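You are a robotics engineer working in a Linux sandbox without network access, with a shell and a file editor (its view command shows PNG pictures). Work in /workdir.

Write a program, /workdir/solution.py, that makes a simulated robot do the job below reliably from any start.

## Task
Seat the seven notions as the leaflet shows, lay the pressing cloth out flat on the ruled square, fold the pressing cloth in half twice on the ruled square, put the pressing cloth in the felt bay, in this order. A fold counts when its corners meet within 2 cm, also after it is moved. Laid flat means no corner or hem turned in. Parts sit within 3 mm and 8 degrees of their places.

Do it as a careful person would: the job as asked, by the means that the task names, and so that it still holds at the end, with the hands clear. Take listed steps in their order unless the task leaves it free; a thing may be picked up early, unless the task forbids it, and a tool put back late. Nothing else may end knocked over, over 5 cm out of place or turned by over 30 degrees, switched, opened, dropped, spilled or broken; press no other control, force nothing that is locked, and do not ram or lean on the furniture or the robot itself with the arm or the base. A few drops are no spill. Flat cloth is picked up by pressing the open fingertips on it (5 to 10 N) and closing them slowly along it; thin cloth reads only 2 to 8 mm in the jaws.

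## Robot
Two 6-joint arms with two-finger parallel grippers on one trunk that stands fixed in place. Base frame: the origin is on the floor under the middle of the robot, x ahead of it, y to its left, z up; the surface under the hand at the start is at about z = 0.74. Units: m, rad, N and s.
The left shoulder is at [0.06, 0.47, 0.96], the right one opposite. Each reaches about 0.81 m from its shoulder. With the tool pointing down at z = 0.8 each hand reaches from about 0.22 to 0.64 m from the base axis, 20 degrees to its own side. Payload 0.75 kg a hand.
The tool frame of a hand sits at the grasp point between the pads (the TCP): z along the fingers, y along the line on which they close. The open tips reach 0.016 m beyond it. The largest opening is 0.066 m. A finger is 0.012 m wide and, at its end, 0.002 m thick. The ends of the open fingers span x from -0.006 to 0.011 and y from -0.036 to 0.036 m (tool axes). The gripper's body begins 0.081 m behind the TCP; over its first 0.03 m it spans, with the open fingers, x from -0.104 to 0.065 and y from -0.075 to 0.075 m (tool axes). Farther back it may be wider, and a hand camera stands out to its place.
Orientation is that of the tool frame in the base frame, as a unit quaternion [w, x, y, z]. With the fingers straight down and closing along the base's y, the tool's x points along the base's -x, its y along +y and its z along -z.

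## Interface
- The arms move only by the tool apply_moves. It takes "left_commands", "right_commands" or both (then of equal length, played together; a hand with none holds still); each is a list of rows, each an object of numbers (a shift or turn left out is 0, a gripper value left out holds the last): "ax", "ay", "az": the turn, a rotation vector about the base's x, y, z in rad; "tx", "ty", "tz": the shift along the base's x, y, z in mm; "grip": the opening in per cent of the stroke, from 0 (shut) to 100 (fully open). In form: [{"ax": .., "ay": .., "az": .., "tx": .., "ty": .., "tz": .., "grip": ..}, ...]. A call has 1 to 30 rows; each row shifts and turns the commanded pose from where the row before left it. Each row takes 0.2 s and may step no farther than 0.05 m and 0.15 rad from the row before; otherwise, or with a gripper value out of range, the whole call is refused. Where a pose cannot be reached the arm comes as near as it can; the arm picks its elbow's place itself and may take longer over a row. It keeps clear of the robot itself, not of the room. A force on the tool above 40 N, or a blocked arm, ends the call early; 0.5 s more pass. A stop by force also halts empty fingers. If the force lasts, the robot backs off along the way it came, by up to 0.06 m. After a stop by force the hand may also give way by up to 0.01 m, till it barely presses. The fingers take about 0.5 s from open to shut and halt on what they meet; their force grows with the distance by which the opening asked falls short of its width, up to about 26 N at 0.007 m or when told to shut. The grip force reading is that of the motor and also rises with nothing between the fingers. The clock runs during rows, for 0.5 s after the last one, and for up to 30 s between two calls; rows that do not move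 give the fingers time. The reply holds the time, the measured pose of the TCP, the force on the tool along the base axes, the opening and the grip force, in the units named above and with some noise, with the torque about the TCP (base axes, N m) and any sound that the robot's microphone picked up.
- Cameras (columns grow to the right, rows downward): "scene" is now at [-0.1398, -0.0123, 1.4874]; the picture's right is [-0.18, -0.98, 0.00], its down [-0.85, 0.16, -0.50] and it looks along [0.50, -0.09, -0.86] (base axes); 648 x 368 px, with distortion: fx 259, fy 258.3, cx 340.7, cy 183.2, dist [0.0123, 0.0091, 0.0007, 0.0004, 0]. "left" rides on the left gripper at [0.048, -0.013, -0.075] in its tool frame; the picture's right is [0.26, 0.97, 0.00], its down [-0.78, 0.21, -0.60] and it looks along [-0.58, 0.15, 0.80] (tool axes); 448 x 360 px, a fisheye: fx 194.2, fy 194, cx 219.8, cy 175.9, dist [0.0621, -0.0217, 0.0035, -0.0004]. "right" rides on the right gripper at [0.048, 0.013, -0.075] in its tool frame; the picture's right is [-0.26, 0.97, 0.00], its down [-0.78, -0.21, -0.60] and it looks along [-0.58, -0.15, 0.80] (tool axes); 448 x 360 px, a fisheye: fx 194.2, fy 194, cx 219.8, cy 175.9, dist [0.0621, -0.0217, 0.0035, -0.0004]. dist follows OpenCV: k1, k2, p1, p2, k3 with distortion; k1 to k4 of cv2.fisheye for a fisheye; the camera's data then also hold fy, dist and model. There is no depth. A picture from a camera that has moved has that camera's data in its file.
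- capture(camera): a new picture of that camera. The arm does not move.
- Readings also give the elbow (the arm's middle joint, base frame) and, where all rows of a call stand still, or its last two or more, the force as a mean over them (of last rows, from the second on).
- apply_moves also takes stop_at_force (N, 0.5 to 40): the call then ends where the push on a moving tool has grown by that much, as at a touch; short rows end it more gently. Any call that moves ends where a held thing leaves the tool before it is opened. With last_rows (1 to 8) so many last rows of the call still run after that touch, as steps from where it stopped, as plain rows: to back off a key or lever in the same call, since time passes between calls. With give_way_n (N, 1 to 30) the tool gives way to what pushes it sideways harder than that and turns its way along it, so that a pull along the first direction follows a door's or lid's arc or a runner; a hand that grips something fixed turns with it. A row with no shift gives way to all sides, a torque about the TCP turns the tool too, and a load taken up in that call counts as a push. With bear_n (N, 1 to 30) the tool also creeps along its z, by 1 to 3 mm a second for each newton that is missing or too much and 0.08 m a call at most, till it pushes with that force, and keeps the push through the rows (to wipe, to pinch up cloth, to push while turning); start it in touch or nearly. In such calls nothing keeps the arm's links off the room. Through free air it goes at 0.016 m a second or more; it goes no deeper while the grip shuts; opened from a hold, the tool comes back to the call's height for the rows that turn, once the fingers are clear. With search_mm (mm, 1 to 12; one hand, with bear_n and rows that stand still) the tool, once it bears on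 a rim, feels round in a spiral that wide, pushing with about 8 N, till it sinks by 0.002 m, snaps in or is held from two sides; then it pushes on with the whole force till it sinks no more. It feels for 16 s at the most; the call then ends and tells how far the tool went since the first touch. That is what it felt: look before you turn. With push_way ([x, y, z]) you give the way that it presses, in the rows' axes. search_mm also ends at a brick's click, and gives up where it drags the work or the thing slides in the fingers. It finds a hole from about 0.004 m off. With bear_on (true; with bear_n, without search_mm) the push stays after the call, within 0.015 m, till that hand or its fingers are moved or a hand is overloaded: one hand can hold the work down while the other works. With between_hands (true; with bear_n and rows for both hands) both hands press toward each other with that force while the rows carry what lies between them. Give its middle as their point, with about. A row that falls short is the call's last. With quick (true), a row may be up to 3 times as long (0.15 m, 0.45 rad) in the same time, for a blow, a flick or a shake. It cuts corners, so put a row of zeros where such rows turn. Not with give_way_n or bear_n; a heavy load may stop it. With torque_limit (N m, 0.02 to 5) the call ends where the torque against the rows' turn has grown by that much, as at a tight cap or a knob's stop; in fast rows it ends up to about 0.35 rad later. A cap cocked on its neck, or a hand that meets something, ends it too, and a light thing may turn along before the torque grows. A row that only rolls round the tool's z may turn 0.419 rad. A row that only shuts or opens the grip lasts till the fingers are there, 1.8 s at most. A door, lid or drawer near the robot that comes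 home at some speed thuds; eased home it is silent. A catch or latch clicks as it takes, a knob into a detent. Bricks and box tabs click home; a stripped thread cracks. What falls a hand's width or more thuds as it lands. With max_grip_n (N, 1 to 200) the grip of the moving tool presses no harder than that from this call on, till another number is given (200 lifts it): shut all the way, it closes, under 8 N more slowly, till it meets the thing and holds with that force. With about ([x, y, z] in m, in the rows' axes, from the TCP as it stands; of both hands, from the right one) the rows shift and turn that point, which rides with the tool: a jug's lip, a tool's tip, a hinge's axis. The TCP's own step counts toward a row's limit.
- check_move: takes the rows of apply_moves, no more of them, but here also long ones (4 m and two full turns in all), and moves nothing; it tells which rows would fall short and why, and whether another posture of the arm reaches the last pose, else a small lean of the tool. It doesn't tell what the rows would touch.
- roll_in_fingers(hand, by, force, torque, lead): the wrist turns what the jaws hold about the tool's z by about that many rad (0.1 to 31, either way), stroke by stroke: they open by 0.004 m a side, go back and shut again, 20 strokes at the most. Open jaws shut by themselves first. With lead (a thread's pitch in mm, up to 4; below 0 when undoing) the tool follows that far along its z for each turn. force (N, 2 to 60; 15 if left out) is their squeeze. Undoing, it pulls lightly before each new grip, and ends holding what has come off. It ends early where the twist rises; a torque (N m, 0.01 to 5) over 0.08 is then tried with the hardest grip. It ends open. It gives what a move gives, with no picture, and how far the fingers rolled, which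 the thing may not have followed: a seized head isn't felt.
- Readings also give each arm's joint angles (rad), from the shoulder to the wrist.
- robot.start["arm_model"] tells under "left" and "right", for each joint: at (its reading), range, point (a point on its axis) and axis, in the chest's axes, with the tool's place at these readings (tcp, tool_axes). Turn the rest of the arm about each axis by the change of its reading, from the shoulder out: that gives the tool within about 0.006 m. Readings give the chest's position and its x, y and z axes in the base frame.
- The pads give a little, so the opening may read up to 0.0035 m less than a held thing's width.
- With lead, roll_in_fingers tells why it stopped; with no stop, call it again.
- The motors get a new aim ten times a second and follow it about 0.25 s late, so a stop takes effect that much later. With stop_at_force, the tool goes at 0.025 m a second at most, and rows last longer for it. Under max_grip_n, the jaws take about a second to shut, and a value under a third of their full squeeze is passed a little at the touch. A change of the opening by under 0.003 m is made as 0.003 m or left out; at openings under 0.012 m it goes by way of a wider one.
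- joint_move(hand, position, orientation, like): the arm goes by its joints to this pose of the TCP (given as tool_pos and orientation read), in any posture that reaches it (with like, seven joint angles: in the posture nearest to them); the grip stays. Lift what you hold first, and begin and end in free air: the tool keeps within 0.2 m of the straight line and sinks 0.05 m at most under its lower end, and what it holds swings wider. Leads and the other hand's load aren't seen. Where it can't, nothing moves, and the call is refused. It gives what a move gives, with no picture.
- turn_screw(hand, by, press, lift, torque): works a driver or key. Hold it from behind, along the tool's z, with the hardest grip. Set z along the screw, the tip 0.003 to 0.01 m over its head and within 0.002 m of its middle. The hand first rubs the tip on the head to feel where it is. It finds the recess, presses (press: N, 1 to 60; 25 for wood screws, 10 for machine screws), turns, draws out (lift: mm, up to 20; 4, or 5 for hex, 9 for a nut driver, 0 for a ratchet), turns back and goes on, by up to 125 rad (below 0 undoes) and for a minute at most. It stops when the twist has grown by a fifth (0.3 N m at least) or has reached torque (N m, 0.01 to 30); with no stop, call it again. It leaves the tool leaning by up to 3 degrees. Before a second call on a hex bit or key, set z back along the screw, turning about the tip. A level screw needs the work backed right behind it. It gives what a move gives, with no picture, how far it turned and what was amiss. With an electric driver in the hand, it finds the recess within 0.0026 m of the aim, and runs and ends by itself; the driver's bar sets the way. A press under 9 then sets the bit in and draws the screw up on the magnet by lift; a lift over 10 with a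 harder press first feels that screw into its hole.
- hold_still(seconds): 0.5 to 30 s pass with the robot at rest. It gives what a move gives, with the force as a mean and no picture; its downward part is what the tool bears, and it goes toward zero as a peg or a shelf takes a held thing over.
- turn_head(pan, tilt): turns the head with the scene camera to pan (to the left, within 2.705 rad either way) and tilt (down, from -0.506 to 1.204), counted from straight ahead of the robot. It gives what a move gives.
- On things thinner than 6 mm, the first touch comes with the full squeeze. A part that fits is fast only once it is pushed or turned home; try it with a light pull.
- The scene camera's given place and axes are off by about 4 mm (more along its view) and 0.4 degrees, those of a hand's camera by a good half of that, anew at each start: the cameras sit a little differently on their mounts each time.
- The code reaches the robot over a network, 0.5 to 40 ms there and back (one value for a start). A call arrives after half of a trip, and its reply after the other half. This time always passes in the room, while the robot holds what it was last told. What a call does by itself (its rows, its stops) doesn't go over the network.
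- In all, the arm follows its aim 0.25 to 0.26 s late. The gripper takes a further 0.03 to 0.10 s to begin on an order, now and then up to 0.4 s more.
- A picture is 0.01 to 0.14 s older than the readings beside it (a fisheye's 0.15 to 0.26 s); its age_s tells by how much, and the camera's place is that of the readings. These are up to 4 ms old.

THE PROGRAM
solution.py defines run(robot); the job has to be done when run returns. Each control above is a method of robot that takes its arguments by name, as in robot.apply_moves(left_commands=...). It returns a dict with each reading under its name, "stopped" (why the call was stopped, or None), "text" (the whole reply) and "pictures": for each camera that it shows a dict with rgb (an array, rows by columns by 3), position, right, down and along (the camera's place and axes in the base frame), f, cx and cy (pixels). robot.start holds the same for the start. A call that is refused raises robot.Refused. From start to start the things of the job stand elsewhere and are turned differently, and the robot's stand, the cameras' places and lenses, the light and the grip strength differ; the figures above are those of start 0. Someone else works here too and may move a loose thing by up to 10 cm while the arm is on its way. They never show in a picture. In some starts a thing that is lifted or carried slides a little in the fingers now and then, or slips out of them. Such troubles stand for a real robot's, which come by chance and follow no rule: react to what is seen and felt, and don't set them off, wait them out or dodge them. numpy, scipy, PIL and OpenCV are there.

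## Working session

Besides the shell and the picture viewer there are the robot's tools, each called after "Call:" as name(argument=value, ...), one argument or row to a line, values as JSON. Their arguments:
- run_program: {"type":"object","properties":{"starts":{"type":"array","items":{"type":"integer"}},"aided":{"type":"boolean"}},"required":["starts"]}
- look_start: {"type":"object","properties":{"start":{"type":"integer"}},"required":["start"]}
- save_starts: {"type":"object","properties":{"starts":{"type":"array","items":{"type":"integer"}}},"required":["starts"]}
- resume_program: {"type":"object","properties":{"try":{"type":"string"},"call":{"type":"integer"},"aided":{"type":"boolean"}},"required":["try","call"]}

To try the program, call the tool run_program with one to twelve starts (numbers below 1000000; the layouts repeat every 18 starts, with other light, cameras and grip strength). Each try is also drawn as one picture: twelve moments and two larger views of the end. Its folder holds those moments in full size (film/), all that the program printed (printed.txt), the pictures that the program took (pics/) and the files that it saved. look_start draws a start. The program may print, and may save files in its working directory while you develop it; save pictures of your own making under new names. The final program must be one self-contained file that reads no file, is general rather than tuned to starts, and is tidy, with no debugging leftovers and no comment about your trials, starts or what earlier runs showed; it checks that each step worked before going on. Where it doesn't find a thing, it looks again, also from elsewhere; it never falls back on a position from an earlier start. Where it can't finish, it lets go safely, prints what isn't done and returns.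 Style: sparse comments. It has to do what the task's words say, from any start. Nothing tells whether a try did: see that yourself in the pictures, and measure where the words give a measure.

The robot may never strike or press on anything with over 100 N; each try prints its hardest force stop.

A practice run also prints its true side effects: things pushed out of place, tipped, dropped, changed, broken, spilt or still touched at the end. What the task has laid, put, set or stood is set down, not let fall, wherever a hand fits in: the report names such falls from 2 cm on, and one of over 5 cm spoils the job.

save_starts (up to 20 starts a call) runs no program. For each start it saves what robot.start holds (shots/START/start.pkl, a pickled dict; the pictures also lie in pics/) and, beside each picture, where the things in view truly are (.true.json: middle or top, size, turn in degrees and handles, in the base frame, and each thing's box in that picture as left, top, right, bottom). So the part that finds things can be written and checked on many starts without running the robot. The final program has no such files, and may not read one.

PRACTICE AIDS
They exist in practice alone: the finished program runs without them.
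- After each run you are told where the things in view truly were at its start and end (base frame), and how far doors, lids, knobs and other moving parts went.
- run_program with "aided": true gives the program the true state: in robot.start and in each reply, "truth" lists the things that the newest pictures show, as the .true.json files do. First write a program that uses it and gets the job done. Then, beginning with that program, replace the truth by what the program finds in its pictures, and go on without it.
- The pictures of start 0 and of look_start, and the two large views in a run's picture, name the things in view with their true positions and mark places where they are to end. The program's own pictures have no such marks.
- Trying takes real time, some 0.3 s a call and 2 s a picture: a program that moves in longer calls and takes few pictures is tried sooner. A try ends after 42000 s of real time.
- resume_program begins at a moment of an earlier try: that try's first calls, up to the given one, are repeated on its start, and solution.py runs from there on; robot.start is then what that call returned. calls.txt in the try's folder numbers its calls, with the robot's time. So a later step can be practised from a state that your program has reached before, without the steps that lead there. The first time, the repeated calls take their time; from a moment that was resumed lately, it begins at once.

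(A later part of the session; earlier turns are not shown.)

```bash
cd /workdir; python3 - <<'E'
s=open('src/b_robot.py').read()
s=s.replace('''            self.strain = -load * self.nominal(ahead)[1][2] / STIFFNESS
''','''            J = self.nominal(ahead)[1][:3]
            way = J @ (ahead - q) * [1, 1, 0]
            self.strain = load * (DRAG * way / max(length(way), 0.002) - UP) @ J / STIFFNESS
''')
s=s.replace("PAD = np","DRAG = 0.45\nPAD = np").replace("take up the joints' friction.","allow for friction in the joints and below.")
open('src/b_robot.py','w').write(s)
E
cat >> common.py <<'E'
def mm(p): return (1e3*RIG.mat.local(p)).round().astype(int).tolist()
def loud_loads():
    f=Rig.play
    def g(s,paths,grips=None,loads=0.0,**k):
        r=f(s,paths,grips,loads,**k)
        if np.any(loads):
            print('   load',[(a.name[0],mm(P[0]([0,0,TIP])),mm(P[-1]([0,0,TIP])),(1e3*(tip_of(a)-P[-1]([0,0,TIP]))).round(1).tolist(),a.force.tolist()) for a,P in paths.items()])
        return r
    Rig.play=g
E
sed -i "s/loud_tips()$/loud_tips(); loud_loads()/" e36.py; ./x.sh e36.py 033
```

```text
(no output)
```

Call:
resume_program(
  try="033_start3",
  call=197,
  aided=true,
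)

```text
start 3: the program ran to its end; ended at 450 s after 76 calls; force stops 0; side effects: none; picture: runs/052_start3/film.png
truly, at the start (base frame, m): blue cotton reel middle [0.334, 0.115, 0.764], turned -46.0 degrees; red cotton reel middle [0.315, 0.236, 0.764], turned -20.0 degrees; black cotton reel middle [0.345, 0.179, 0.764], turned -22.0 degrees; tailors thimble middle [0.392, 0.263, 0.755], turned -48.0 degrees; round tape measure middle [0.455, 0.065, 0.751], turned -150.0 degrees; little pincushion middle [0.266, 0.125, 0.763], turned 104.0 degrees; chalk pen middle [0.252, 0.062, 0.776], turned -48.0 degrees; pressing cloth middle [0.52, 0.241, 0.756], its own corners [[0.473, 0.346, 0.741], [0.46, 0.2, 0.74], [0.578, 0.187, 0.741], [0.589, 0.336, 0.741]], 30% lying open; ruled square top [0.4, -0.18, 0.74], turned -90.0 degrees; felt bay top [0.475, -0.515, 0.748], turned -90.0 degrees; pink notions tray middle [0.312, 0.165, 0.746], turned -90.0 degrees; leaflet middle [0.701, -0.163, 0.873], turned -93.0 degrees; wooden fitting tray middle [0.41, -0.515, 0.758], turned -90.0 degrees
truly, at the end (base frame, m): blue cotton reel middle [0.334, 0.115, 0.764], turned -46.0 degrees; red cotton reel middle [0.315, 0.236, 0.764], turned -20.0 degrees; black cotton reel middle [0.345, 0.179, 0.764], turned -22.0 degrees; tailors thimble middle [0.392, 0.263, 0.755], turned -48.0 degrees; round tape measure middle [0.439, 0.031, 0.751], turned 166.0 degrees; little pincushion middle [0.266, 0.125, 0.763], turned 104.0 degrees; chalk pen middle [0.252, 0.062, 0.776], turned -48.0 degrees; pressing cloth middle [0.408, -0.108, 0.743], its own corners [[0.566, -0.174, 0.744], [0.55, -0.178, 0.741], [0.272, -0.18, 0.744], [0.27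, -0.18, 0.741]], 50% lying open; ruled square top [0.4, -0.18, 0.74], turned -90.0 degrees; felt bay top [0.475, -0.515, 0.748], turned -90.0 degrees; pink notions tray middle [0.312, 0.165, 0.746], turned -90.0 degrees; wooden fitting tray middle [0.41, -0.515, 0.758], turned -90.0 degrees; leaflet middle [0.701, -0.163, 0.873], turned -93.0 degrees
9, 1], [1.9, 2.3, 0.5], [-3.8, -0.5, 16.7])]
30 mid peel [[132, 142, 5], [-52, 95, 116], [-143, -135, 5], [121, -154, 1]] 0.75 0.861 [0.0014, 0.0034]
      tips [[-49, 83, 107], [-143, -126, 2]]
32 mid carry_tips [[127, 142, 5], [-38, 137, 128], [-45, -142, 115], [122, -154, 1]] 0.59 0.871 [0.0014, 0.0017]
      tips [[-36, 127, 117], [-46, -135, 108]]
34 mid carry_tips [[127, 142, 5], [82, 133, 56], [82, -148, 48], [126, -154, 1]] 0.48 0.808 [0.0014, 0.0017]
      tips [[86, 120, 48], [82, -140, 41]]
   tip [129.0, 140.0] True
   tip [125.0, -153.0] True
40 mid carry_tips [[127, 143, 4], [99, 139, 26], [103, -146, 24], [128, -154, 1]] 0.46 0.781 [0.0014, 0.0017]
      tips [[103, 126, 19], [103, -138, 16]]
   tip None True
   tip None True
46 mid carry_tips [[127, 143, 4], [103, 138, 20], [103, -149, 16], [129, -155, 1]] 0.47 0.772 [0.0014, 0.0017]
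      tips [[107, 125, 12], [103, -140, 9]]
54 laid [[130, 145, 4], [131, 129, 1], [104, -142, 29], [129, -154, 1]] 0.5 0.769 [0.0303, 0.0299]
gaps {'01': (16, 16), '23': (28, 39)}
== call 54 t 410.4 folded
   load [('l', [36, 98, 9], [36, 98, 4], [-1.8, 1.5, 0.6], [3.4, -2.0, 6.4]), ('r', [37, -124, 6], [37, -124, 1], [0.0, -0.0, 0.7], [-2.2, -0.5, 13.5])]
   load [('l', [36, 98, 4], [121, 102, 4], [-6.2, -5.6, 1.4], [-9.8, 13.1, 10.2]), ('r', [37, -124, 1], [-105, 96, 0], [5.5, 3.4, 2.3], [-4.2, -9.3, 14.7])]
67 laid [[166, 6, 4], [150, 2, 1], [-126, 1, 5], [-130, 0, 1]] 0.5 0.756 [0.0, 0.0]
gaps {'01': (16, 17), '23': (4, 6)}
== call 67 t 437.5 turned
   tip [-142.0, 129.0] True
   tip [-131.0, 5.0] False
   [call 73 stop] None ["left hand out of reach, approached as far as the arm can: row 5 (row 5: the arm would meet the robot's body; short by 0.008 m and 0.0 rad)"]
   [call 74 stop] None ["left hand out of reach, approached as far as the arm can: row 1 (row 1: the arm would meet the robot's body; short by 0.004 m and 0.0 rad)"]
   [call 75 stop] None ["left hand out of reach, approached as far as the arm can: row 1 (row 1: the arm would meet the robot's body; short by 0.021 m and 0.017 rad)"]
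   load [('l', [-137, 118, 10], [-137, 118, 5], [0.1, 5.3, 21.5], [-3.3, 6.6, 4.9]), ('r', [-131, 30, 10], [-131, 30, 5], [-0.5, -0.3, 2.2], [-4.3, -3.7, 5.7])]
Traceback (most recent call last):
  File "solution.py", line 1252, in devrun
    try: body(SPY)
         ~~~~^^^^^
  File "solution.py", line 1351, in body
    assert fold(rig,C,{L:0.012,R:0.026},L)
           ~~~~^^^^^^^^^^^^^^^^^^^^^^^^^^^
AssertionError
```

```bash
cd /workdir; ./both.sh 052 :
```

```text
(no output)
```

View /workdir/view/a.png

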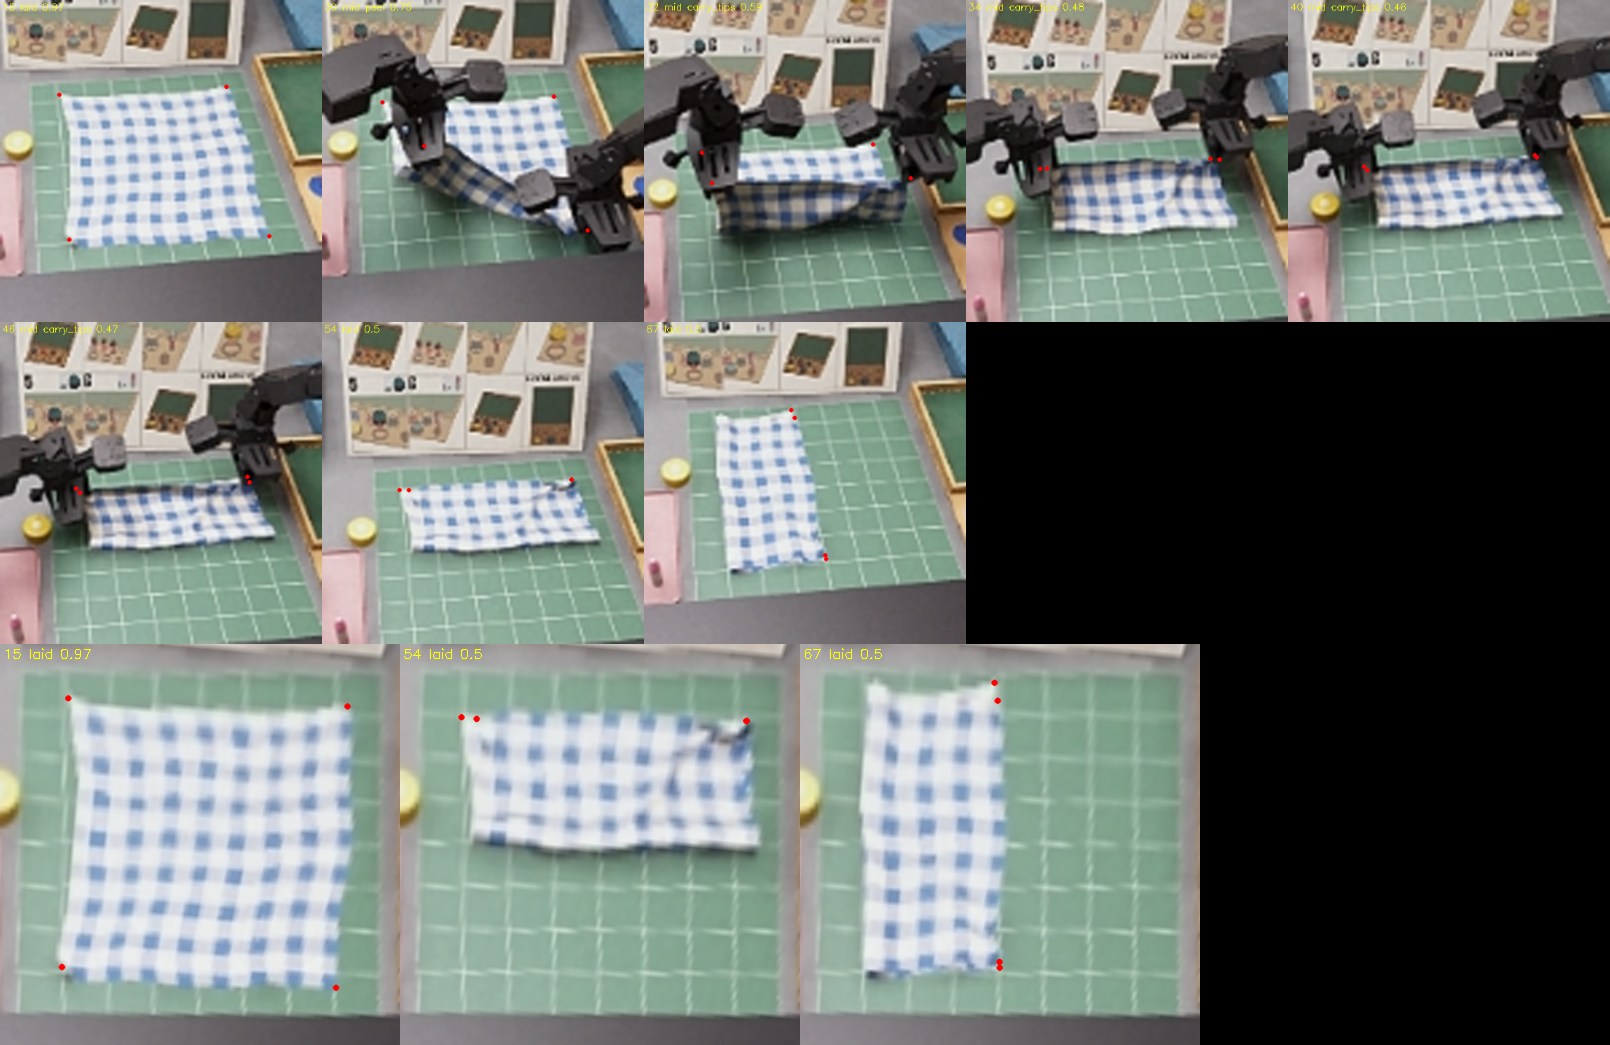

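```bash
cd /workdir; head -8 runs/052_start3/printed.txt | cut -c1-250; sed -i 's/^FOLD_OPENING = 0.042/FOLD_OPENING = 0.036/' src/h_fold.py
cat > e37.py <<'E'
def body(robot):
    rig,L,R=resume(robot); m=rig.mat
    watch('peel'); watch('carry_tips'); loud_tips(); loud_loads()
    C=survey(rig).sheet()
    turn_strip(rig,C,m([0.024,0.07,0]))
    C=survey(rig).sheet(); DEV('laid'); gaps(rig); mark(rig,'turned')
    assert fold(rig,C,{L:0.012,R:0.026},L)
    closeup(rig,R,own(rig,0),'folded')
    C=survey(rig).sheet(); DEV('laid'); gaps(rig); mark(rig,'folded')
E
./x.sh e37.py 052
```

```text
   load [('l', [-115, 129, 6], [-115, 129, 1], [0.6, -0.7, 1.5], [1.2, -4.2, 12.3]), ('r', [98, -115, 6], [98, -115, 1], [0.8, 0.2, 0.6], [-7.0, -4.1, 12.5])]
   load [('l', [-115, 129, 1], [-115, 118, 1], [0.6, -3.5, 1.7], [-4.4, 15.7, 11.4]), ('r', [98, -115, 1], [113, -127, 1], [4.2, -1.4, 0.3], [-10.7, -0.8, 11.6])]
15 laid [[148, 138, 6], [-139, 145, 19], [-151, -143, 1], [144, -155, 1]] 0.97 0.759 [0.0, 0.0]
== call 15 t 347.7 squared
   tip [-137.0, 142.0] True
   tip [-150.0, -142.0] False
   load [('l', [-142, 138, 6], [-142, 138, 1], [0.4, -1.6, 1.3], [-0.6, 3.9, 10.9]), ('r', [-147, -129, 6], [-147, -129, 1], [1.9, 2.3, 0.5], [-3.8, -0.5, 16.7])]
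30 mid peel [[132, 142, 5], [-52, 95, 116], [-143, -135, 5], [121, -154, 1]] 0.75 0.861 [0.0014, 0.0034]
```

Call:
resume_program(
  try="052_start3",
  call=251,
  aided=true,
)

```text
start 3: the program ran to its end; ended at 437 s after 14 calls; force stops 0; side effects: none; picture: runs/053_start3/film.png
truly, at the start (base frame, m): blue cotton reel middle [0.334, 0.115, 0.764], turned -46.0 degrees; red cotton reel middle [0.315, 0.236, 0.764], turned -20.0 degrees; black cotton reel middle [0.345, 0.179, 0.764], turned -22.0 degrees; tailors thimble middle [0.392, 0.263, 0.755], turned -48.0 degrees; round tape measure middle [0.455, 0.065, 0.751], turned -150.0 degrees; little pincushion middle [0.266, 0.125, 0.763], turned 104.0 degrees; chalk pen middle [0.252, 0.062, 0.776], turned -48.0 degrees; pressing cloth middle [0.52, 0.241, 0.756], its own corners [[0.473, 0.346, 0.741], [0.46, 0.2, 0.74], [0.578, 0.187, 0.741], [0.589, 0.336, 0.741]], 30% lying open; ruled square top [0.4, -0.18, 0.74], turned -90.0 degrees; felt bay top [0.475, -0.515, 0.748], turned -90.0 degrees; pink notions tray middle [0.312, 0.165, 0.746], turned -90.0 degrees; leaflet middle [0.701, -0.163, 0.873], turned -93.0 degrees; wooden fitting tray middle [0.41, -0.515, 0.758], turned -90.0 degrees
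truly, at the end (base frame, m): blue cotton reel middle [0.334, 0.115, 0.764], turned -46.0 degrees; red cotton reel middle [0.315, 0.236, 0.764], turned -20.0 degrees; black cotton reel middle [0.345, 0.179, 0.764], turned -22.0 degrees; tailors thimble middle [0.392, 0.263, 0.755], turned -48.0 degrees; round tape measure middle [0.439, 0.031, 0.751], turned 166.0 degrees; little pincushion middle [0.266, 0.125, 0.763], turned 104.0 degrees; chalk pen middle [0.252, 0.062, 0.776], turned -48.0 degrees; pressing cloth middle [0.422, -0.106, 0.743], its own corners [[0.582, -0.167, 0.744], [0.566, -0.173, 0.741], [0.287, -0.178, 0.744], [0.282, -0.178, 0.741]], 50% lying open; ruled square top [0.4, -0.18, 0.74], turned -90.0 degrees; felt bay top [0.475, -0.515, 0.748], turned -90.0 degrees; wooden fitting tray middle [0.41, -0.515, 0.758], turned -90.0 degrees; pink notions tray middle [0.312, 0.165, 0.746], turned -90.0 degrees
   load [('l', [35, 98, 9], [35, 98, 4], [1.1, -0.4, 0.5], [-0.4, -1.6, 8.1]), ('r', [37, -124, 6], [37, -124, 1], [0.6, 0.3, 1.0], [-0.6, 0.9, 10.7])]
   load [('l', [35, 98, 4], [133, 102, 4], [-3.6, -3.4, 1.2], [-4.1, 6.8, 13.8]), ('r', [37, -124, 1], [-93, 96, 0], [3.9, 2.3, 2.2], [-4.3, -10.1, 14.3])]
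14 laid [[182, 13, 4], [166, 7, 1], [-113, 2, 4], [-118, 2, 1]] 0.5 0.756 [0.0, 0.0]
gaps {'01': (17, 17), '23': (5, 6)}
== call 14 t 437.2 turned
Traceback (most recent call last):
  File "solution.py", line 1252, in devrun
    try: body(SPY)
         ~~~~^^^^^
  File "solution.py", line 1348, in body
    assert fold(rig,C,{L:0.012,R:0.026},L)
           ~~~~^^^^^^^^^^^^^^^^^^^^^^^^^^^
  File "solution.py", line 1165, in fold
    near, far = dict(zip(rig.arms, corners[:2])), dict(zip(rig.arms, corners[:1:-1]))
                                   ~~~~~~~^^^^
TypeError: 'NoneType' object is not subscriptable
```

```bash
cd /workdir; ./both.sh 053 :
```

```text
(no output)
```

View /workdir/view/a.png

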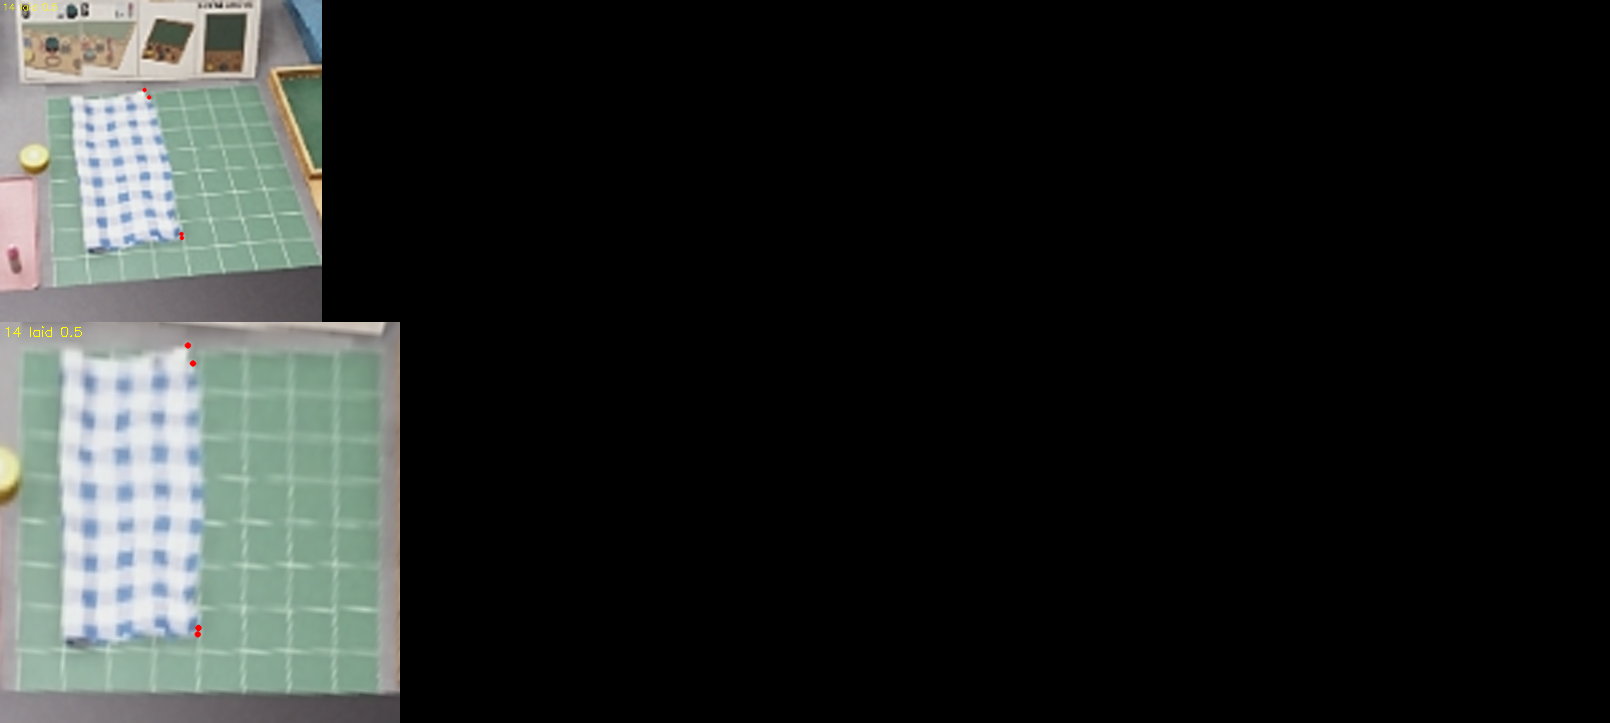

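```bash
cd /workdir; python3 - <<'E'
s=open('src/d_cloth_sight.py').read()
s=s.replace('''        corners = [self.square_corner(Corner(p, unit([box[(i + 1) % 4] - p, box[i - 1] - p]))) for i, p in enumerate(box)]
        return None if None in corners else corners
''','''        guesses = [Corner(p, unit([box[(i + 1) % 4] - p, box[i - 1] - p]), misfit=np.inf) for i, p in enumerate(box)]
        return [self.square_corner(guess) or guess for guess in guesses]
''')
open('src/d_cloth_sight.py','w').write(s)
E
cat > e37.py <<'E'
def body(robot):
    rig,L,R=resume(robot); m=rig.mat
    watch('peel'); watch('carry_tips'); loud_tips(); loud_loads()
    C=survey(rig).sheet()
    assert fold(rig,C,{L:0.012,R:0.026},L)
    closeup(rig,R,own(rig,0),'folded')
    C=survey(rig).sheet(); DEV('laid'); gaps(rig); mark(rig,'folded')
E
./x.sh e37.py 053
```

```text
(no output)
```

Call:
resume_program(
  try="053_start3",
  call=265,
  aided=true,
)

```text
start 3: the program ran to its end; ended at 468 s after 17 calls; force stops 0; side effects: visit cloth is still touched; picture: runs/054_start3/film.png
truly, at the start (base frame, m): blue cotton reel middle [0.334, 0.115, 0.764], turned -46.0 degrees; red cotton reel middle [0.315, 0.236, 0.764], turned -20.0 degrees; black cotton reel middle [0.345, 0.179, 0.764], turned -22.0 degrees; tailors thimble middle [0.392, 0.263, 0.755], turned -48.0 degrees; round tape measure middle [0.455, 0.065, 0.751], turned -150.0 degrees; little pincushion middle [0.266, 0.125, 0.763], turned 104.0 degrees; chalk pen middle [0.252, 0.062, 0.776], turned -48.0 degrees; pressing cloth middle [0.52, 0.241, 0.756], its own corners [[0.473, 0.346, 0.741], [0.46, 0.2, 0.74], [0.578, 0.187, 0.741], [0.589, 0.336, 0.741]], 30% lying open;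 ruled square top [0.4, -0.18, 0.74], turned -90.0 degrees; felt bay top [0.475, -0.515, 0.748], turned -90.0 degrees; pink notions tray middle [0.312, 0.165, 0.746], turned -90.0 degrees; leaflet middle [0.701, -0.163, 0.873], turned -93.0 degrees; wooden fitting tray middle [0.41, -0.515, 0.758], turned -90.0 degrees
truly, at the end (base frame, m): blue cotton reel middle [0.334, 0.115, 0.764], turned -46.0 degrees; red cotton reel middle [0.315, 0.236, 0.764], turned -20.0 degrees; black cotton reel middle [0.345, 0.179, 0.764], turned -22.0 degrees; tailors thimble middle [0.392, 0.263, 0.755], turned -48.0 degrees; round tape measure middle [0.439, 0.031, 0.751], turned 166.0 degrees; little pincushion middle [0.266, 0.125, 0.763], turned 104.0 degrees; chalk pen middle [0.252, 0.062, 0.776], turned -48.0 degrees; pressing cloth middle [0.427, -0.111, 0.755], its own corners [[0.576, -0.17, 0.744], [0.562, -0.175, 0.741], [0.391, -0.185, 0.854], [0.282, -0.176, 0.741]], 45% lying open; ruled square top [0.4, -0.18, 0.74], turned -90.0 degrees; felt bay top [0.475, -0.515, 0.748], turned -90.0 degrees; pink notions tray middle [0.312, 0.165, 0.746], turned -90.0 degrees; leaflet middle [0.701, -0.163, 0.873], turned -93.0 degrees; wooden fitting tray middle [0.41, -0.515, 0.758], turned -90.0 degrees
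   tip [-131.0, 129.0] True
   tip [-119.0, 5.0] False
   load [('l', [-128, 132, 10], [-128, 132, 5], [-0.4, -1.5, -0.1], [-1.9, 6.3, 8.3]), ('r', [-117, 29, 10], [-117, 29, 5], [1.9, 1.5, 0.8], [-4.7, -4.5, 16.6])]
15 mid peel [[176, 10, 4], [162, 5, 1], [-112, 1, 15], [-116, 7, 1]] 0.5 0.757 [0.0, 0.0017]
      tips [[-87, 113, 50], [-111, 31, 6]]
17 mid carry_tips [[176, 10, 4], [162, 5, 1], [-9, -5, 114], [-118, 4, 1]] 0.45 0.855 [0.0, 0.0017]
      tips [[-14, 132, 106], [-14, 26, 105]]
Traceback (most recent call last):
  File "solution.py", line 1252, in devrun
    try: body(SPY)
         ~~~~^^^^^
  File "solution.py", line 1346, in body
    assert fold(rig,C,{L:0.012,R:0.026},L)
           ~~~~^^^^^^^^^^^^^^^^^^^^^^^^^^^
AssertionError
```

```bash
cd /workdir; ./both.sh 054 :
```

```text
Traceback (most recent call last):
  File "/workdir/cu.py", line 11, in <module>
    show('a',montage(ims,int(sys.argv[3]) if len(sys.argv)>3 else 4,1.0))
             ~~~~~~~^^^^^^^^^^^^^^^^^^^^^^^^^^^^^^^^^^^^^^^^^^^^^^^^^^^^
  File "/workdir/mont.py", line 3, in montage
    h=max(i.shape[0] for i in ims); w=max(i.shape[1] for i in ims)
ValueError: max() iterable argument is empty
```

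View /workdir/view/a.png

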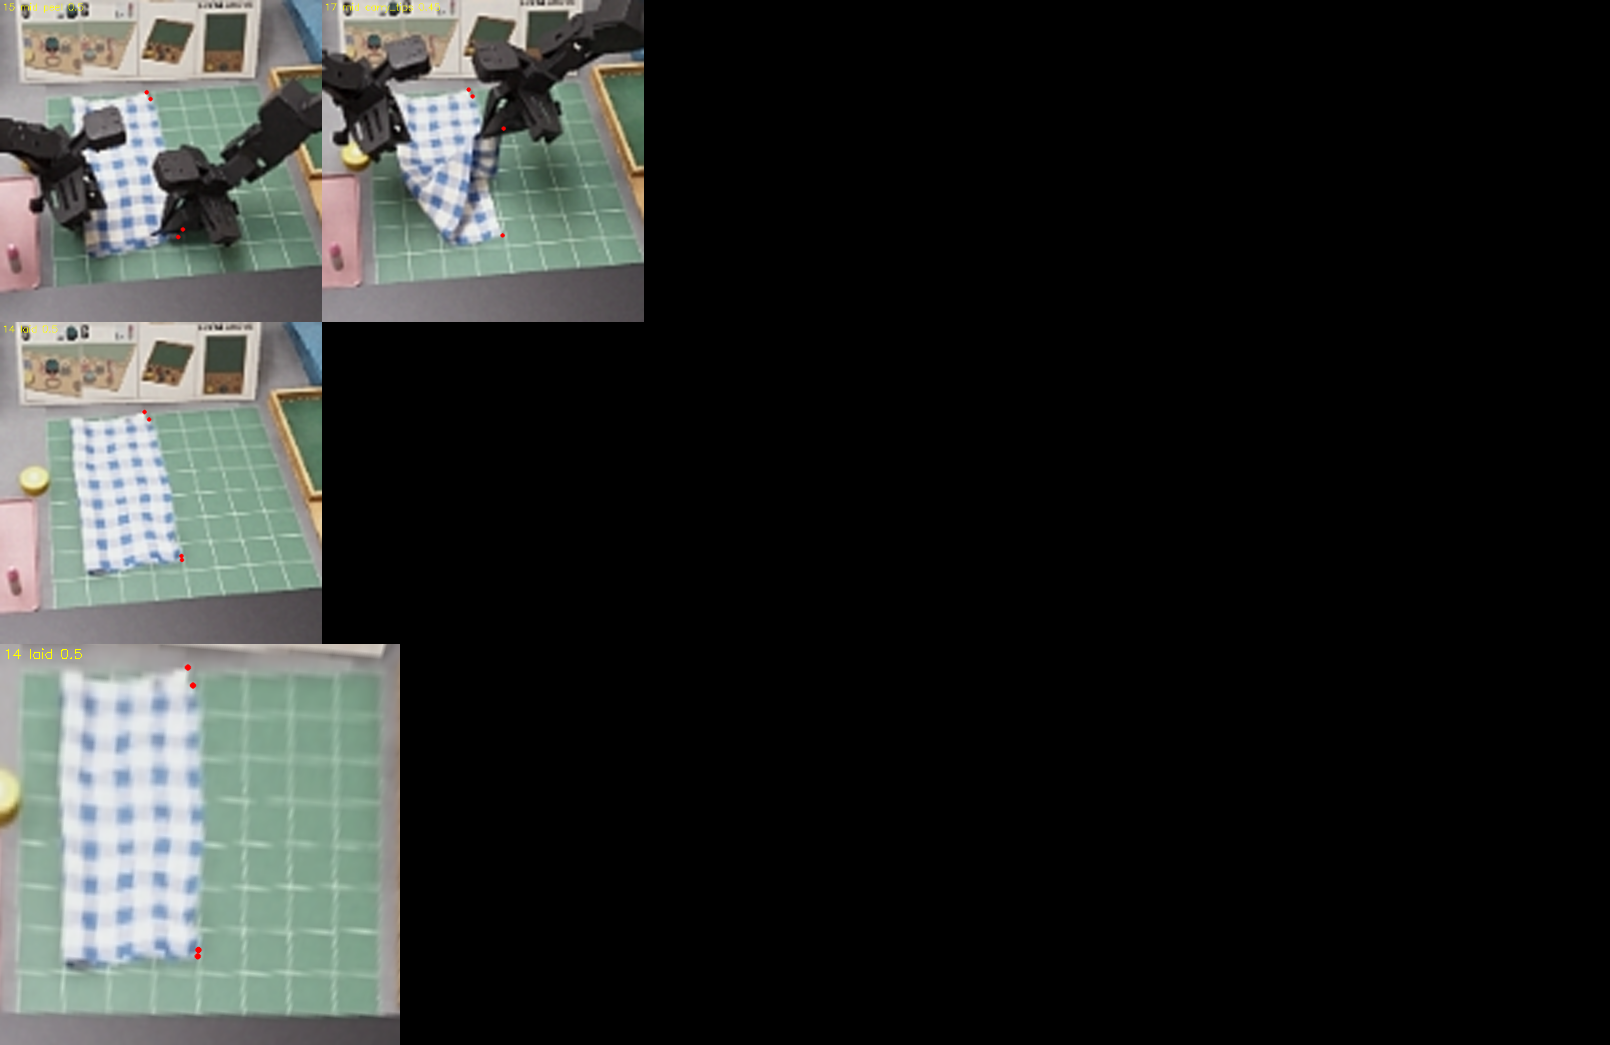

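```bash
cd /workdir; cat e34.py | head -50; cat runs/048_start3/printed.txt | cut -c1-200 | head -20; python3 - <<'E'
from dev import *
ims=[]
for r in ('048','054'):
    for v in views(r):
        if v.fisheye and len(ims)<(4 if r=='048' else 6):
            ims.append(label(upright(v),f'{r} {v.call} {v.tag}'))
show('a',montage(ims,3,1.0))
E
```

```text
def apart(poses,width=0.0):
    (a,b)=poses.values()
    return min(clearance(a,width,hand_solids(b)),clearance(b,width,hand_solids(a)))
def holding(points,yaws,pitch=0.0):
    for extra in np.arange(0,0.9,0.04):
        poses={}
        for a,p in points.items():
            need=a.lean_to_reach(p+UP*0.012,REACH+0.005)
            lean=np.array([need[0],-a.side*max(-a.side*need[1],extra)]); lean[0]-=np.clip((0.27-p[0])/0.04,0,1)*0.25
            R_=tool_axes(yaws[a],lean); poses[a]=Pose(p-R_@[0,0,TIP],R_)
        if apart(poses)>0.015: break
    return poses
def tilted(pose,along,angle):
    tip=pose([0,0,TIP]); R_=turn(np.cross(along,UP)*angle)@pose.R
    return Pose(tip-R_@[0,0,TIP]+UP*0.02*abs(angle),R_)
def fold(rig,C,bite=0.034,width=0.044,side=(0.012,0.03),tilt=0.02,drop=0.012):
    L,R=rig.arms; m=rig.mat
    near={L:C[0],R:C[1]}; far={L:C[3],R:C[2]}; start={}; yaw={}; al={}
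    for a in rig.arms:
        c=near[a]; al[a]=c.hems[int(a is L)]; hem=c.hems[int(a is R)]
        start[a]=c.p+al[a]*(bite-width/2)+hem*side[a is R]; yaw[a]=bearing(-hem)
    for lean in np.arange(0,0.9,0.03):
        poses={a:tilted(touching(start[a],yaw[a],-lean),al[a],tilt) for a in rig.arms}
        if apart(poses,width)>0.04 and all(a.reaches(poses[a]) for a in rig.arms): break
    hover(rig,poses)
    rig.move({a:p.shifted(UP*0.008) for a,p in poses.items()},0.02,dict.fromkeys(poses,width)); rig.settle({a:p.shifted(UP*0.008) for a,p in poses.items()},0.0015,4)
    rig.play({a: [p.shifted(UP * z) for z in (0.005, 0.002, 0, 0, 0)] for a, p in poses.items()},loads=np.array([0, 0, 0, 3.5, 6.5]))
    rig.grip({L:0.0},8) or rig.grip({L:0.0},4)
    keep('held',rig.look(R))
    for d in ([0.008,0,0.02],[0.025,-0.006,0.04],[0.045,-0.016,0.055]):
        rig.move({L:poses[L].shifted(d)},0.008); keep('held',rig.look(R)); DEV('mid'); print(apart({a:a.pose for a in rig.arms}))
    for w in (0.026,0.012,0):
        rig.grip({R:w},3); keep('held',rig.look(R))
    rig.move({R:R.pose.shifted(UP*0.02)},0.008); keep('held',rig.look(R)); DEV('mid')
    if own(rig,3)[2]<0.745: return
    T=own(rig); end={R:at_height((T[0]+T[1])/2,TABLE)+[-0.018,0.022,0]}; end[L]=end[R]+start[L]-start[R]
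    def at(t,z,dx=0): return holding({a:at_height(start[a]+(end[a]-start[a])*t+[dx,0,0],TABLE+z) for a in rig.arms},yaw)
    for st in ([(0.2,0.065),(0.3,0.09),(0.45,0.115),(0.55,0.115),(0.7,0.085),(0.8,0.06),(1,0.022),(1,drop)],):
        P=[at(*s) for s in st]
        rig.move({a:[p[a] for p in P] for a in rig.arms},0.012); DEV('mid')
    print([(1e3*m.local(a.pose([0,0,TIP]))).round() for a in rig.arms],[np.degrees(yaw_and_lean(a.pose.R)[1]).round() for a in rig.arms])
    W=np.array([0.006,0.012,0.018,0.024,0.024]); P=[at(1,drop,w/2) for w in W]
    rig.play({a:[p[a] for p in P] for a in rig.arms},dict.fromkeys(rig.arms,W)); rig.let_go(rig.arms,0.024); DEV('mid')
    lift(rig,L,R); rig.park(R)
    closeup(rig,L,far[L].p,'folded'); rig.park(L); closeup(rig,R,far[R].p,'folded')
    rig.park(L,R); DEV('laid'); mark(rig,'folded')
def body(robot):
    rig,L,R=resume(robot); m=rig.mat
    C=survey(rig).sheet(); fold(rig,C)
17 mid [[140, 15, 4], [147, 30, 1], [-133, 11, 16], [-146, 21, 1]] 0.48 0.785 [0.0017, 0.0439]
0.04231319479521983
21 mid [[140, 15, 4], [147, 30, 1], [-132, 3, 14], [-145, 24, 2]] 0.47 0.803 [0.0017, 0.0439]
0.042906938851496546
25 mid [[140, 15, 4], [147, 30, 1], [-133, -1, 5], [-143, 28, 7]] 0.45 0.818 [0.0017, 0.0439]
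0.03858092578078777
38 mid [[138, 12, 4], [145, 28, 2], [-140, -1, 29], [-133, 35, 31]] 0.46 0.818 [0.0017, 0.002]
41 mid [[132, 5, 4], [141, 17, 3], [124, 11, 27], [122, 46, 17]] 0.25 0.771 [0.0017, 0.002]
[array([122., 153.,  10.]), array([122.,  42.,  10.])] [array([ 22., -22.]), array([0., 1.])]
44 mid [[131, 4, 1], [140, 16, 3], [141, 7, 5], [133, 48, 11]] 0.28 0.763 [0.0238, 0.0238]
51 folded [136, 48, 6] 0.28
55 folded [141, 6, 5] 0.28
57 laid [[130, 4, 1], [139, 15, 2], [141, 6, 5], [136, 48, 6]] 0.28 0.762 [0.066, 0.0656]
== call 57 t 501.0 folded
```

View /workdir/view/a.png

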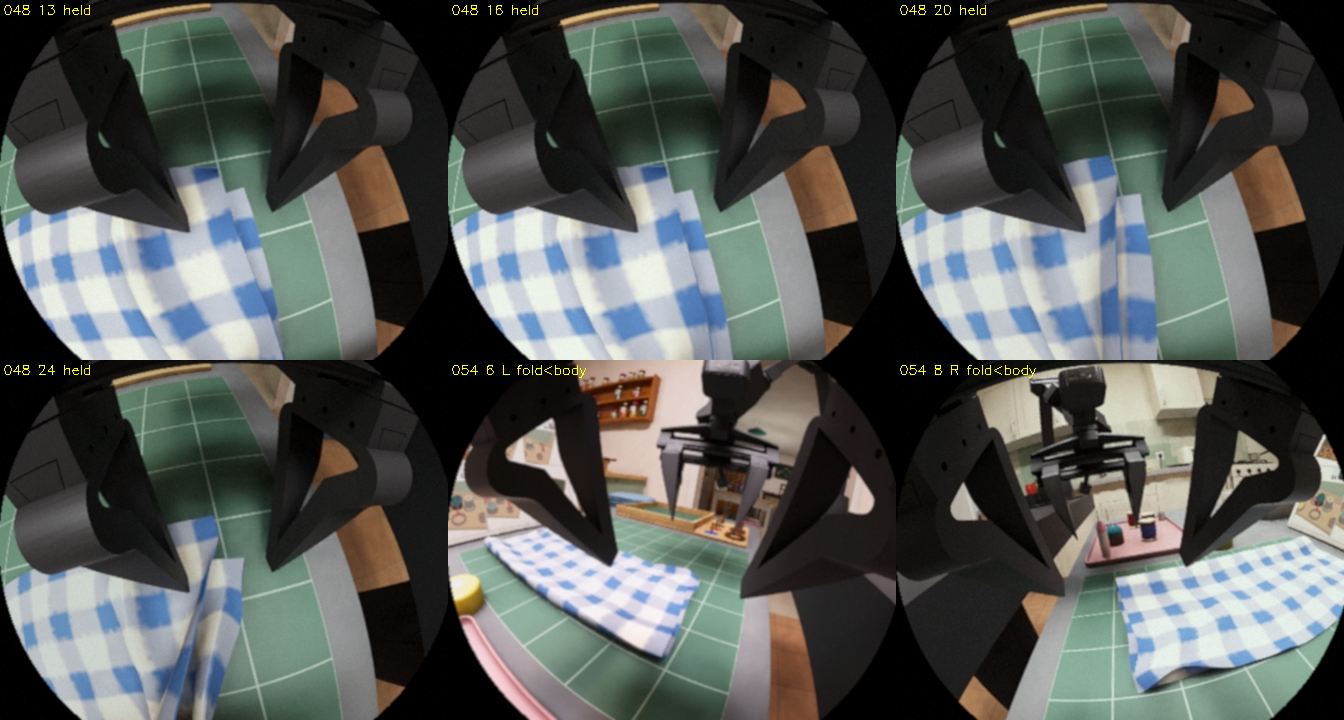

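```bash
cd /workdir; cat > src/h_fold.py <<'E'
def apart(poses, width=0.0):
    a, b = poses.values()
    return min(clearance(a, width, hand_solids(b)), clearance(b, width, hand_solids(a)))


def tips_at(points, yaws):
    """Poses with the fingertips at these points that lean just enough to reach them and to keep the hands apart."""
    for extra in np.arange(0, 0.7, 0.04):
        poses = {}
        for arm, p in points.items():
            x, y = arm.lean_to_reach(p + UP * 0.012, REACH + 0.005)
            y = -arm.side * max(-arm.side * y, extra if arm.side > 0 else extra / 2)
            R = tool_axes(yaws[arm], [x - 0.25 * np.clip((0.27 - p[0]) / 0.04, 0, 1), y])
            poses[arm] = Pose(p - R @ [0, 0, TIP], R)
        if apart(poses, 0.02) > 0.018:
            break
    return poses


def tip_of(arm):
    return arm.pose([0, 0, TIP])


def fold_axes(arm, corner):
    """At a near corner: the way along the side hem and the way along the near hem."""
    return corner.hems[::-arm.side]


def closer_look(rig, arm, corner, within=0.04):
    tip = ClothMap(look_on_mat(rig, arm), rig.mat, 0.001).tip(corner, within)
    return corner if tip is None else Corner(tip - 0.002 * corner.inward, corner.hems)


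class Fold:
    """Takes the near hem in both hands and lays it on the far one."""

    def __init__(self, rig, corners, bite, insets):
        self.rig, self.bite, self.insets = rig, bite, dict(zip(rig.arms, insets))
        self.near, self.far = dict(zip(rig.arms, corners[:2])), dict(zip(rig.arms, corners[:1:-1]))
        self.opening = bite + 0.01
        self.yaws = {arm: bearing(arm.side * fold_axes(arm, corner)[1]) for arm, corner in self.near.items()}

    def start(self, arm):
        corner = self.near[arm]
        return corner.p + np.array([self.bite - self.opening / 2, self.insets[arm]]) @ fold_axes(arm, corner)

    def end(self, arm):
        corner = self.far[arm]
        return corner.p + np.array([self.insets[arm], self.bite - 0.004]) @ corner.hems[::-arm.side]

    def straddling(self):
        for extra in np.arange(0, 0.7, 0.03):
            poses = {}
            for arm in self.rig.arms:
                for lean in np.arange(extra if arm.side > 0 else extra / 2, 0.72, 0.03):
                    poses[arm] = touching(self.start(arm), self.yaws[arm], arm.side * lean)
                    if arm.reaches(poses[arm]):
                        break
            if apart(poses, self.opening) > 0.03:
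                break
        return poses

    def at(self, part, height, ahead=0.0):
        points = {arm: self.start(arm) + (self.end(arm) - self.start(arm)) * part + UP * height
                  + ahead * fold_axes(arm, self.near[arm])[0] for arm in self.rig.arms}
        return tips_at(points, self.yaws)

    def carry(self, *stations):
        poses = [self.at(*station) for station in stations]
        return self.rig.move({arm: [station[arm] for station in poses] for arm in self.rig.arms}, 0.012)

    def peel(self):
        """The left hand curls the hem up against the right one's pressing finger, so that all layers stand in its jaws."""
        left, right = self.rig.arms
        pin = tip_of(right)
        span = tip_of(left) - pin
        rising = length(span) * (0.63 * np.cross(unit(span), UP) + 0.77 * UP)
        points = [pin + (1 - 0.03 * angle) * (span * np.cos(angle) + rising * np.sin(angle)) for angle in (0.12, 0.3, 0.47, 0.62)]
        self.rig.move({left: [left.pose.shifted(p - tip_of(left)) for p in points]}, 0.009)

    def take(self, layered):
        rig, (left, right) = self.rig, self.rig.arms
        hover(rig, self.straddling())
        for arm, corner in self.near.items():
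            seen = closer_look(rig, arm, corner)
            ahead = fold_axes(arm, corner)[0]
            self.near[arm] = seen if seen.short < 0.009 > length(seen.p - corner.p) else corner
        if not press(rig, self.straddling(), self.opening):
            return False
        if layered:
            shut_slowly(rig, left)
            if not holds_cloth(left):
                return False
            self.peel()
            shut_slowly(rig, right)
        else:
            shut_slowly(rig, left, right)
        if not all(holds_cloth(arm) for arm in rig.arms):
            return False
        self.carry((0.15, 0.05), (0.4, 0.11))
        rig.pause()
        cloth = ClothMap(rig.scene(), rig.mat)
        spots = [corner.p + 0.02 * corner.inward for corner in self.near.values()]
        left_behind = sample(cloth.mask.astype(np.float32), cloth.plan.index(spots)).max() > 0.5
        return all(holds_cloth(arm) for arm in rig.arms) and not left_behind

    def put_back(self):
        if max(tip_of(arm)[2] for arm in self.rig.arms) > TABLE + 0.02:
            self.carry((0.1, 0.04), (0, 0.012), (-0.05, 0.01))
        self.rig.let_go(self.rig.arms, 0.03)
        lift(self.rig, *self.rig.arms)

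    def lay(self):
        rig = self.rig
        for stations in ([(0.55, 0.115), (0.75, 0.075), (0.88, 0.045)], [(1, 0.022)]):
            self.carry(*stations)
            self.far = {arm: closer_look(rig, arm, corner, 0.045) for arm, corner in self.far.items()}
        self.carry((1, 0.011))
        rig.settle(self.at(1, 0.011), 0.0015, 3)
        held = all(holds_cloth(arm) for arm in rig.arms)
        widths = np.array([0.006, 0.012, 0.018, 0.024, 0.024])
        poses = [self.at(1, 0.011, width / 2) for width in widths]
        rig.play({arm: [station[arm] for station in poses] for arm in rig.arms}, dict.fromkeys(rig.arms, widths))
        rig.let_go(rig.arms, 0.024)
        lift(rig, *rig.arms)
        return held


def fold_in_half(rig, bites, insets, layered):
    for bite in bites:
        corners = survey(rig).sheet()
        if corners is None:
            return False
        fold = Fold(rig, corners, bite, insets)
        if fold.take(layered):
            return fold.lay()
        fold.put_back()
    return False


def turn_strip(rig, corners, goal):
    """Turns the once folded cloth a quarter turn under two fingertips, so that its fold lies on the left."""
    centre = np.mean([corner.p for corner in corners], 0)
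    angle = wrap(bearing(rig.mat.R[:, 0]) - bearing(corners[0].p + corners[3].p - corners[1].p - corners[2].p))
    paths = {}
    for arm, corner, middle in zip(rig.arms, corners, (0.6, 0.2)):
        spot = corner.p + np.array([0.04, 0.035]) @ fold_axes(arm, corner)
        paths[arm] = [fingertip(arm, centre + (goal - centre) * min(1, 1.6 * t) + turn(UP * angle * t) @ (spot - centre) * (1 + 0.02 * min(1, 4 * t)),
                                arm.outward(spot) + angle * (t - middle)) for t in np.linspace(0, 1, 28)]
    return draw_along(rig, paths)
E
python3 - <<'E'
s=open('/workdir/src/h_fold.py').read()
s=s.replace('''            seen = closer_look(rig, arm, corner)
            ahead = fold_axes(arm, corner)[0]
            self.near[arm] = seen if seen.short < 0.009 > length(seen.p - corner.p) else corner
''','''            seen = ClothMap(look_on_mat(rig, arm), rig.mat, 0.001).square_corner(corner, 0.012)
            if seen is not None and length(seen.p - corner.p) < 0.02:
                self.near[arm] = Corner(seen.p, corner.hems)
''')
open('/workdir/src/h_fold.py','w').write(s)
s=open('/workdir/src/d_cloth_sight.py').read()
s=s.replace("def square_corner(self, guess):","def square_corner(self, guess, start=0.035):").replace("(u > 0.035) & (u < 0.115)","(u > start) & (u < start + 0.08)")
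open('/workdir/src/d_cloth_sight.py','w').write(s)
E
cat >> common.py <<'E'
def watchm(cls,name,cams=''):
    f=getattr(cls,name)
    def g(*a,**k):
        r=f(*a,**k); DEV('mid '+name,cams)
        print('      tips',[mm(tip_of(x)) for x in RIG.arms],r); return r
    setattr(cls,name,g)
_sq=ClothMap.square_corner
def loud_square():
    def t(s,*a):
        r=_sq(s,*a)
        if s.view.fisheye: print('   square',mm(a[0].p)[:2],None if r is None else (mm(r.p)[:2],mm(r.tip)[:2]),s.view.sure)
        return r
    ClothMap.square_corner=t
E
cat > e37.py <<'E'
def body(robot):
    rig,L,R=resume(robot); m=rig.mat
    watchm(Fold,'peel','r'); watchm(Fold,'carry'); loud_tips(); loud_loads(); loud_square()
    print(fold_in_half(rig,[0.034,0.038],[0.012,0.026],True))
    rig.park(L); closeup(rig,R,own(rig,0),'folded')
    C=survey(rig).sheet(); DEV('laid'); gaps(rig); mark(rig,'folded')
E
./x.sh e37.py 053
```

```text
(no output)
```

Call:
resume_program(
  try="053_start3",
  call=265,
  aided=true,
)

```text
start 3: the program ran to its end; ended at 512 s after 53 calls; force stops 0; side effects: none; picture: runs/055_start3/film.png
truly, at the start (base frame, m): blue cotton reel middle [0.334, 0.115, 0.764], turned -46.0 degrees; red cotton reel middle [0.315, 0.236, 0.764], turned -20.0 degrees; black cotton reel middle [0.345, 0.179, 0.764], turned -22.0 degrees; tailors thimble middle [0.392, 0.263, 0.755], turned -48.0 degrees; round tape measure middle [0.455, 0.065, 0.751], turned -150.0 degrees; little pincushion middle [0.266, 0.125, 0.763], turned 104.0 degrees; chalk pen middle [0.252, 0.062, 0.776], turned -48.0 degrees; pressing cloth middle [0.52, 0.241, 0.756], its own corners [[0.473, 0.346, 0.741], [0.46, 0.2, 0.74], [0.578, 0.187, 0.741],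 [0.589, 0.336, 0.741]], 30% lying open; ruled square top [0.4, -0.18, 0.74], turned -90.0 degrees; felt bay top [0.475, -0.515, 0.748], turned -90.0 degrees; pink notions tray middle [0.312, 0.165, 0.746], turned -90.0 degrees; leaflet middle [0.701, -0.163, 0.873], turned -93.0 degrees; wooden fitting tray middle [0.41, -0.515, 0.758], turned -90.0 degrees
truly, at the end (base frame, m): blue cotton reel middle [0.334, 0.115, 0.764], turned -46.0 degrees; red cotton reel middle [0.315, 0.236, 0.764], turned -20.0 degrees; black cotton reel middle [0.345, 0.179, 0.764], turned -22.0 degrees; tailors thimble middle [0.392, 0.263, 0.755], turned -48.0 degrees; round tape measure middle [0.439, 0.031, 0.751], turned 166.0 degrees; little pincushion middle [0.266, 0.125, 0.763], turned 104.0 degrees; chalk pen middle [0.253, 0.062, 0.776], turned -41.0 degrees; pressing cloth middle [0.505, -0.096, 0.747], its own corners [[0.571, -0.16, 0.743], [0.561, -0.166, 0.744], [0.533, -0.153, 0.758], [0.523, -0.152, 0.748]], 25% lying open; ruled square top [0.4, -0.18, 0.74], turned -90.0 degrees; felt bay top [0.475, -0.515, 0.748], turned -90.0 degrees; wooden fitting tray middle [0.41, -0.515, 0.758], turned -90.0 degrees; pink notions tray middle [0.312, 0.165, 0.746], turned -90.0 degrees
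   square [-137, 144] None True
   tip [-118.0, 1.0] True
   square [-114, 5] ([-120, 2], [-118, 1]) True
   load [('l', [-123, 132, 9], [-123, 132, 4], [-0.9, 0.8, 0.1], [-2.9, 5.9, 12.3]), ('r', [-113, 25, 7], [-113, 25, 2], [1.9, -0.1, 1.8], [-3.2, -6.2, 13.5])]
18 mid peel [[177, 24, 4], [162, 19, 1], [-114, 2, 4], [-118, 0, 1]] 0.45 0.798 [0.002, 0.0432]
      tips [[-84, 113, 48], [-111, 25, 4]] None
21 mid carry [[165, 17, 4], [152, 13, 1], [-11, 11, 110], [-12, 9, 104]] 0.31 0.871 [0.002, 0.002]
      tips [[-20, 132, 107], [-13, 28, 107]] True
25 mid carry [[166, 17, 4], [153, 13, 1], [114, 13, 42], [113, 10, 37]] 0.23 0.803 [0.002, 0.002]
      tips [[108, 135, 40], [111, 29, 39]] True
   tip None True
   tip [166.0, 18.0] True
31 mid carry [[167, 18, 3], [157, 11, 4], [138, 22, 19], [138, 20, 12]] 0.23 0.78 [0.002, 0.002]
      tips [[144, 141, 17], [136, 38, 16]] True
   tip None False
   tip [163.0, 34.0] True
37 mid carry [[169, 27, 3], [158, 21, 7], [140, 34, 13], [139, 32, 7]] 0.23 0.777 [0.002, 0.002]
      tips [[153, 145, 13], [138, 50, 11]] True
True
49 folded [171, 20, 3] 0.25
53 laid [[171, 20, 3], [161, 14, 4], [133, 27, 18], [123, 28, 8]] 0.25 0.775 [0.0238, 0.066]
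gaps {'01': (12, 12), '02': (39, 41), '03': (49, 49), '12': (31, 34), '13': (40, 41), '23': (10, 14)}
== call 53 t 511.9 folded
```

```bash
cd /workdir; ./both.sh 055 :
```

```text
(no output)
```

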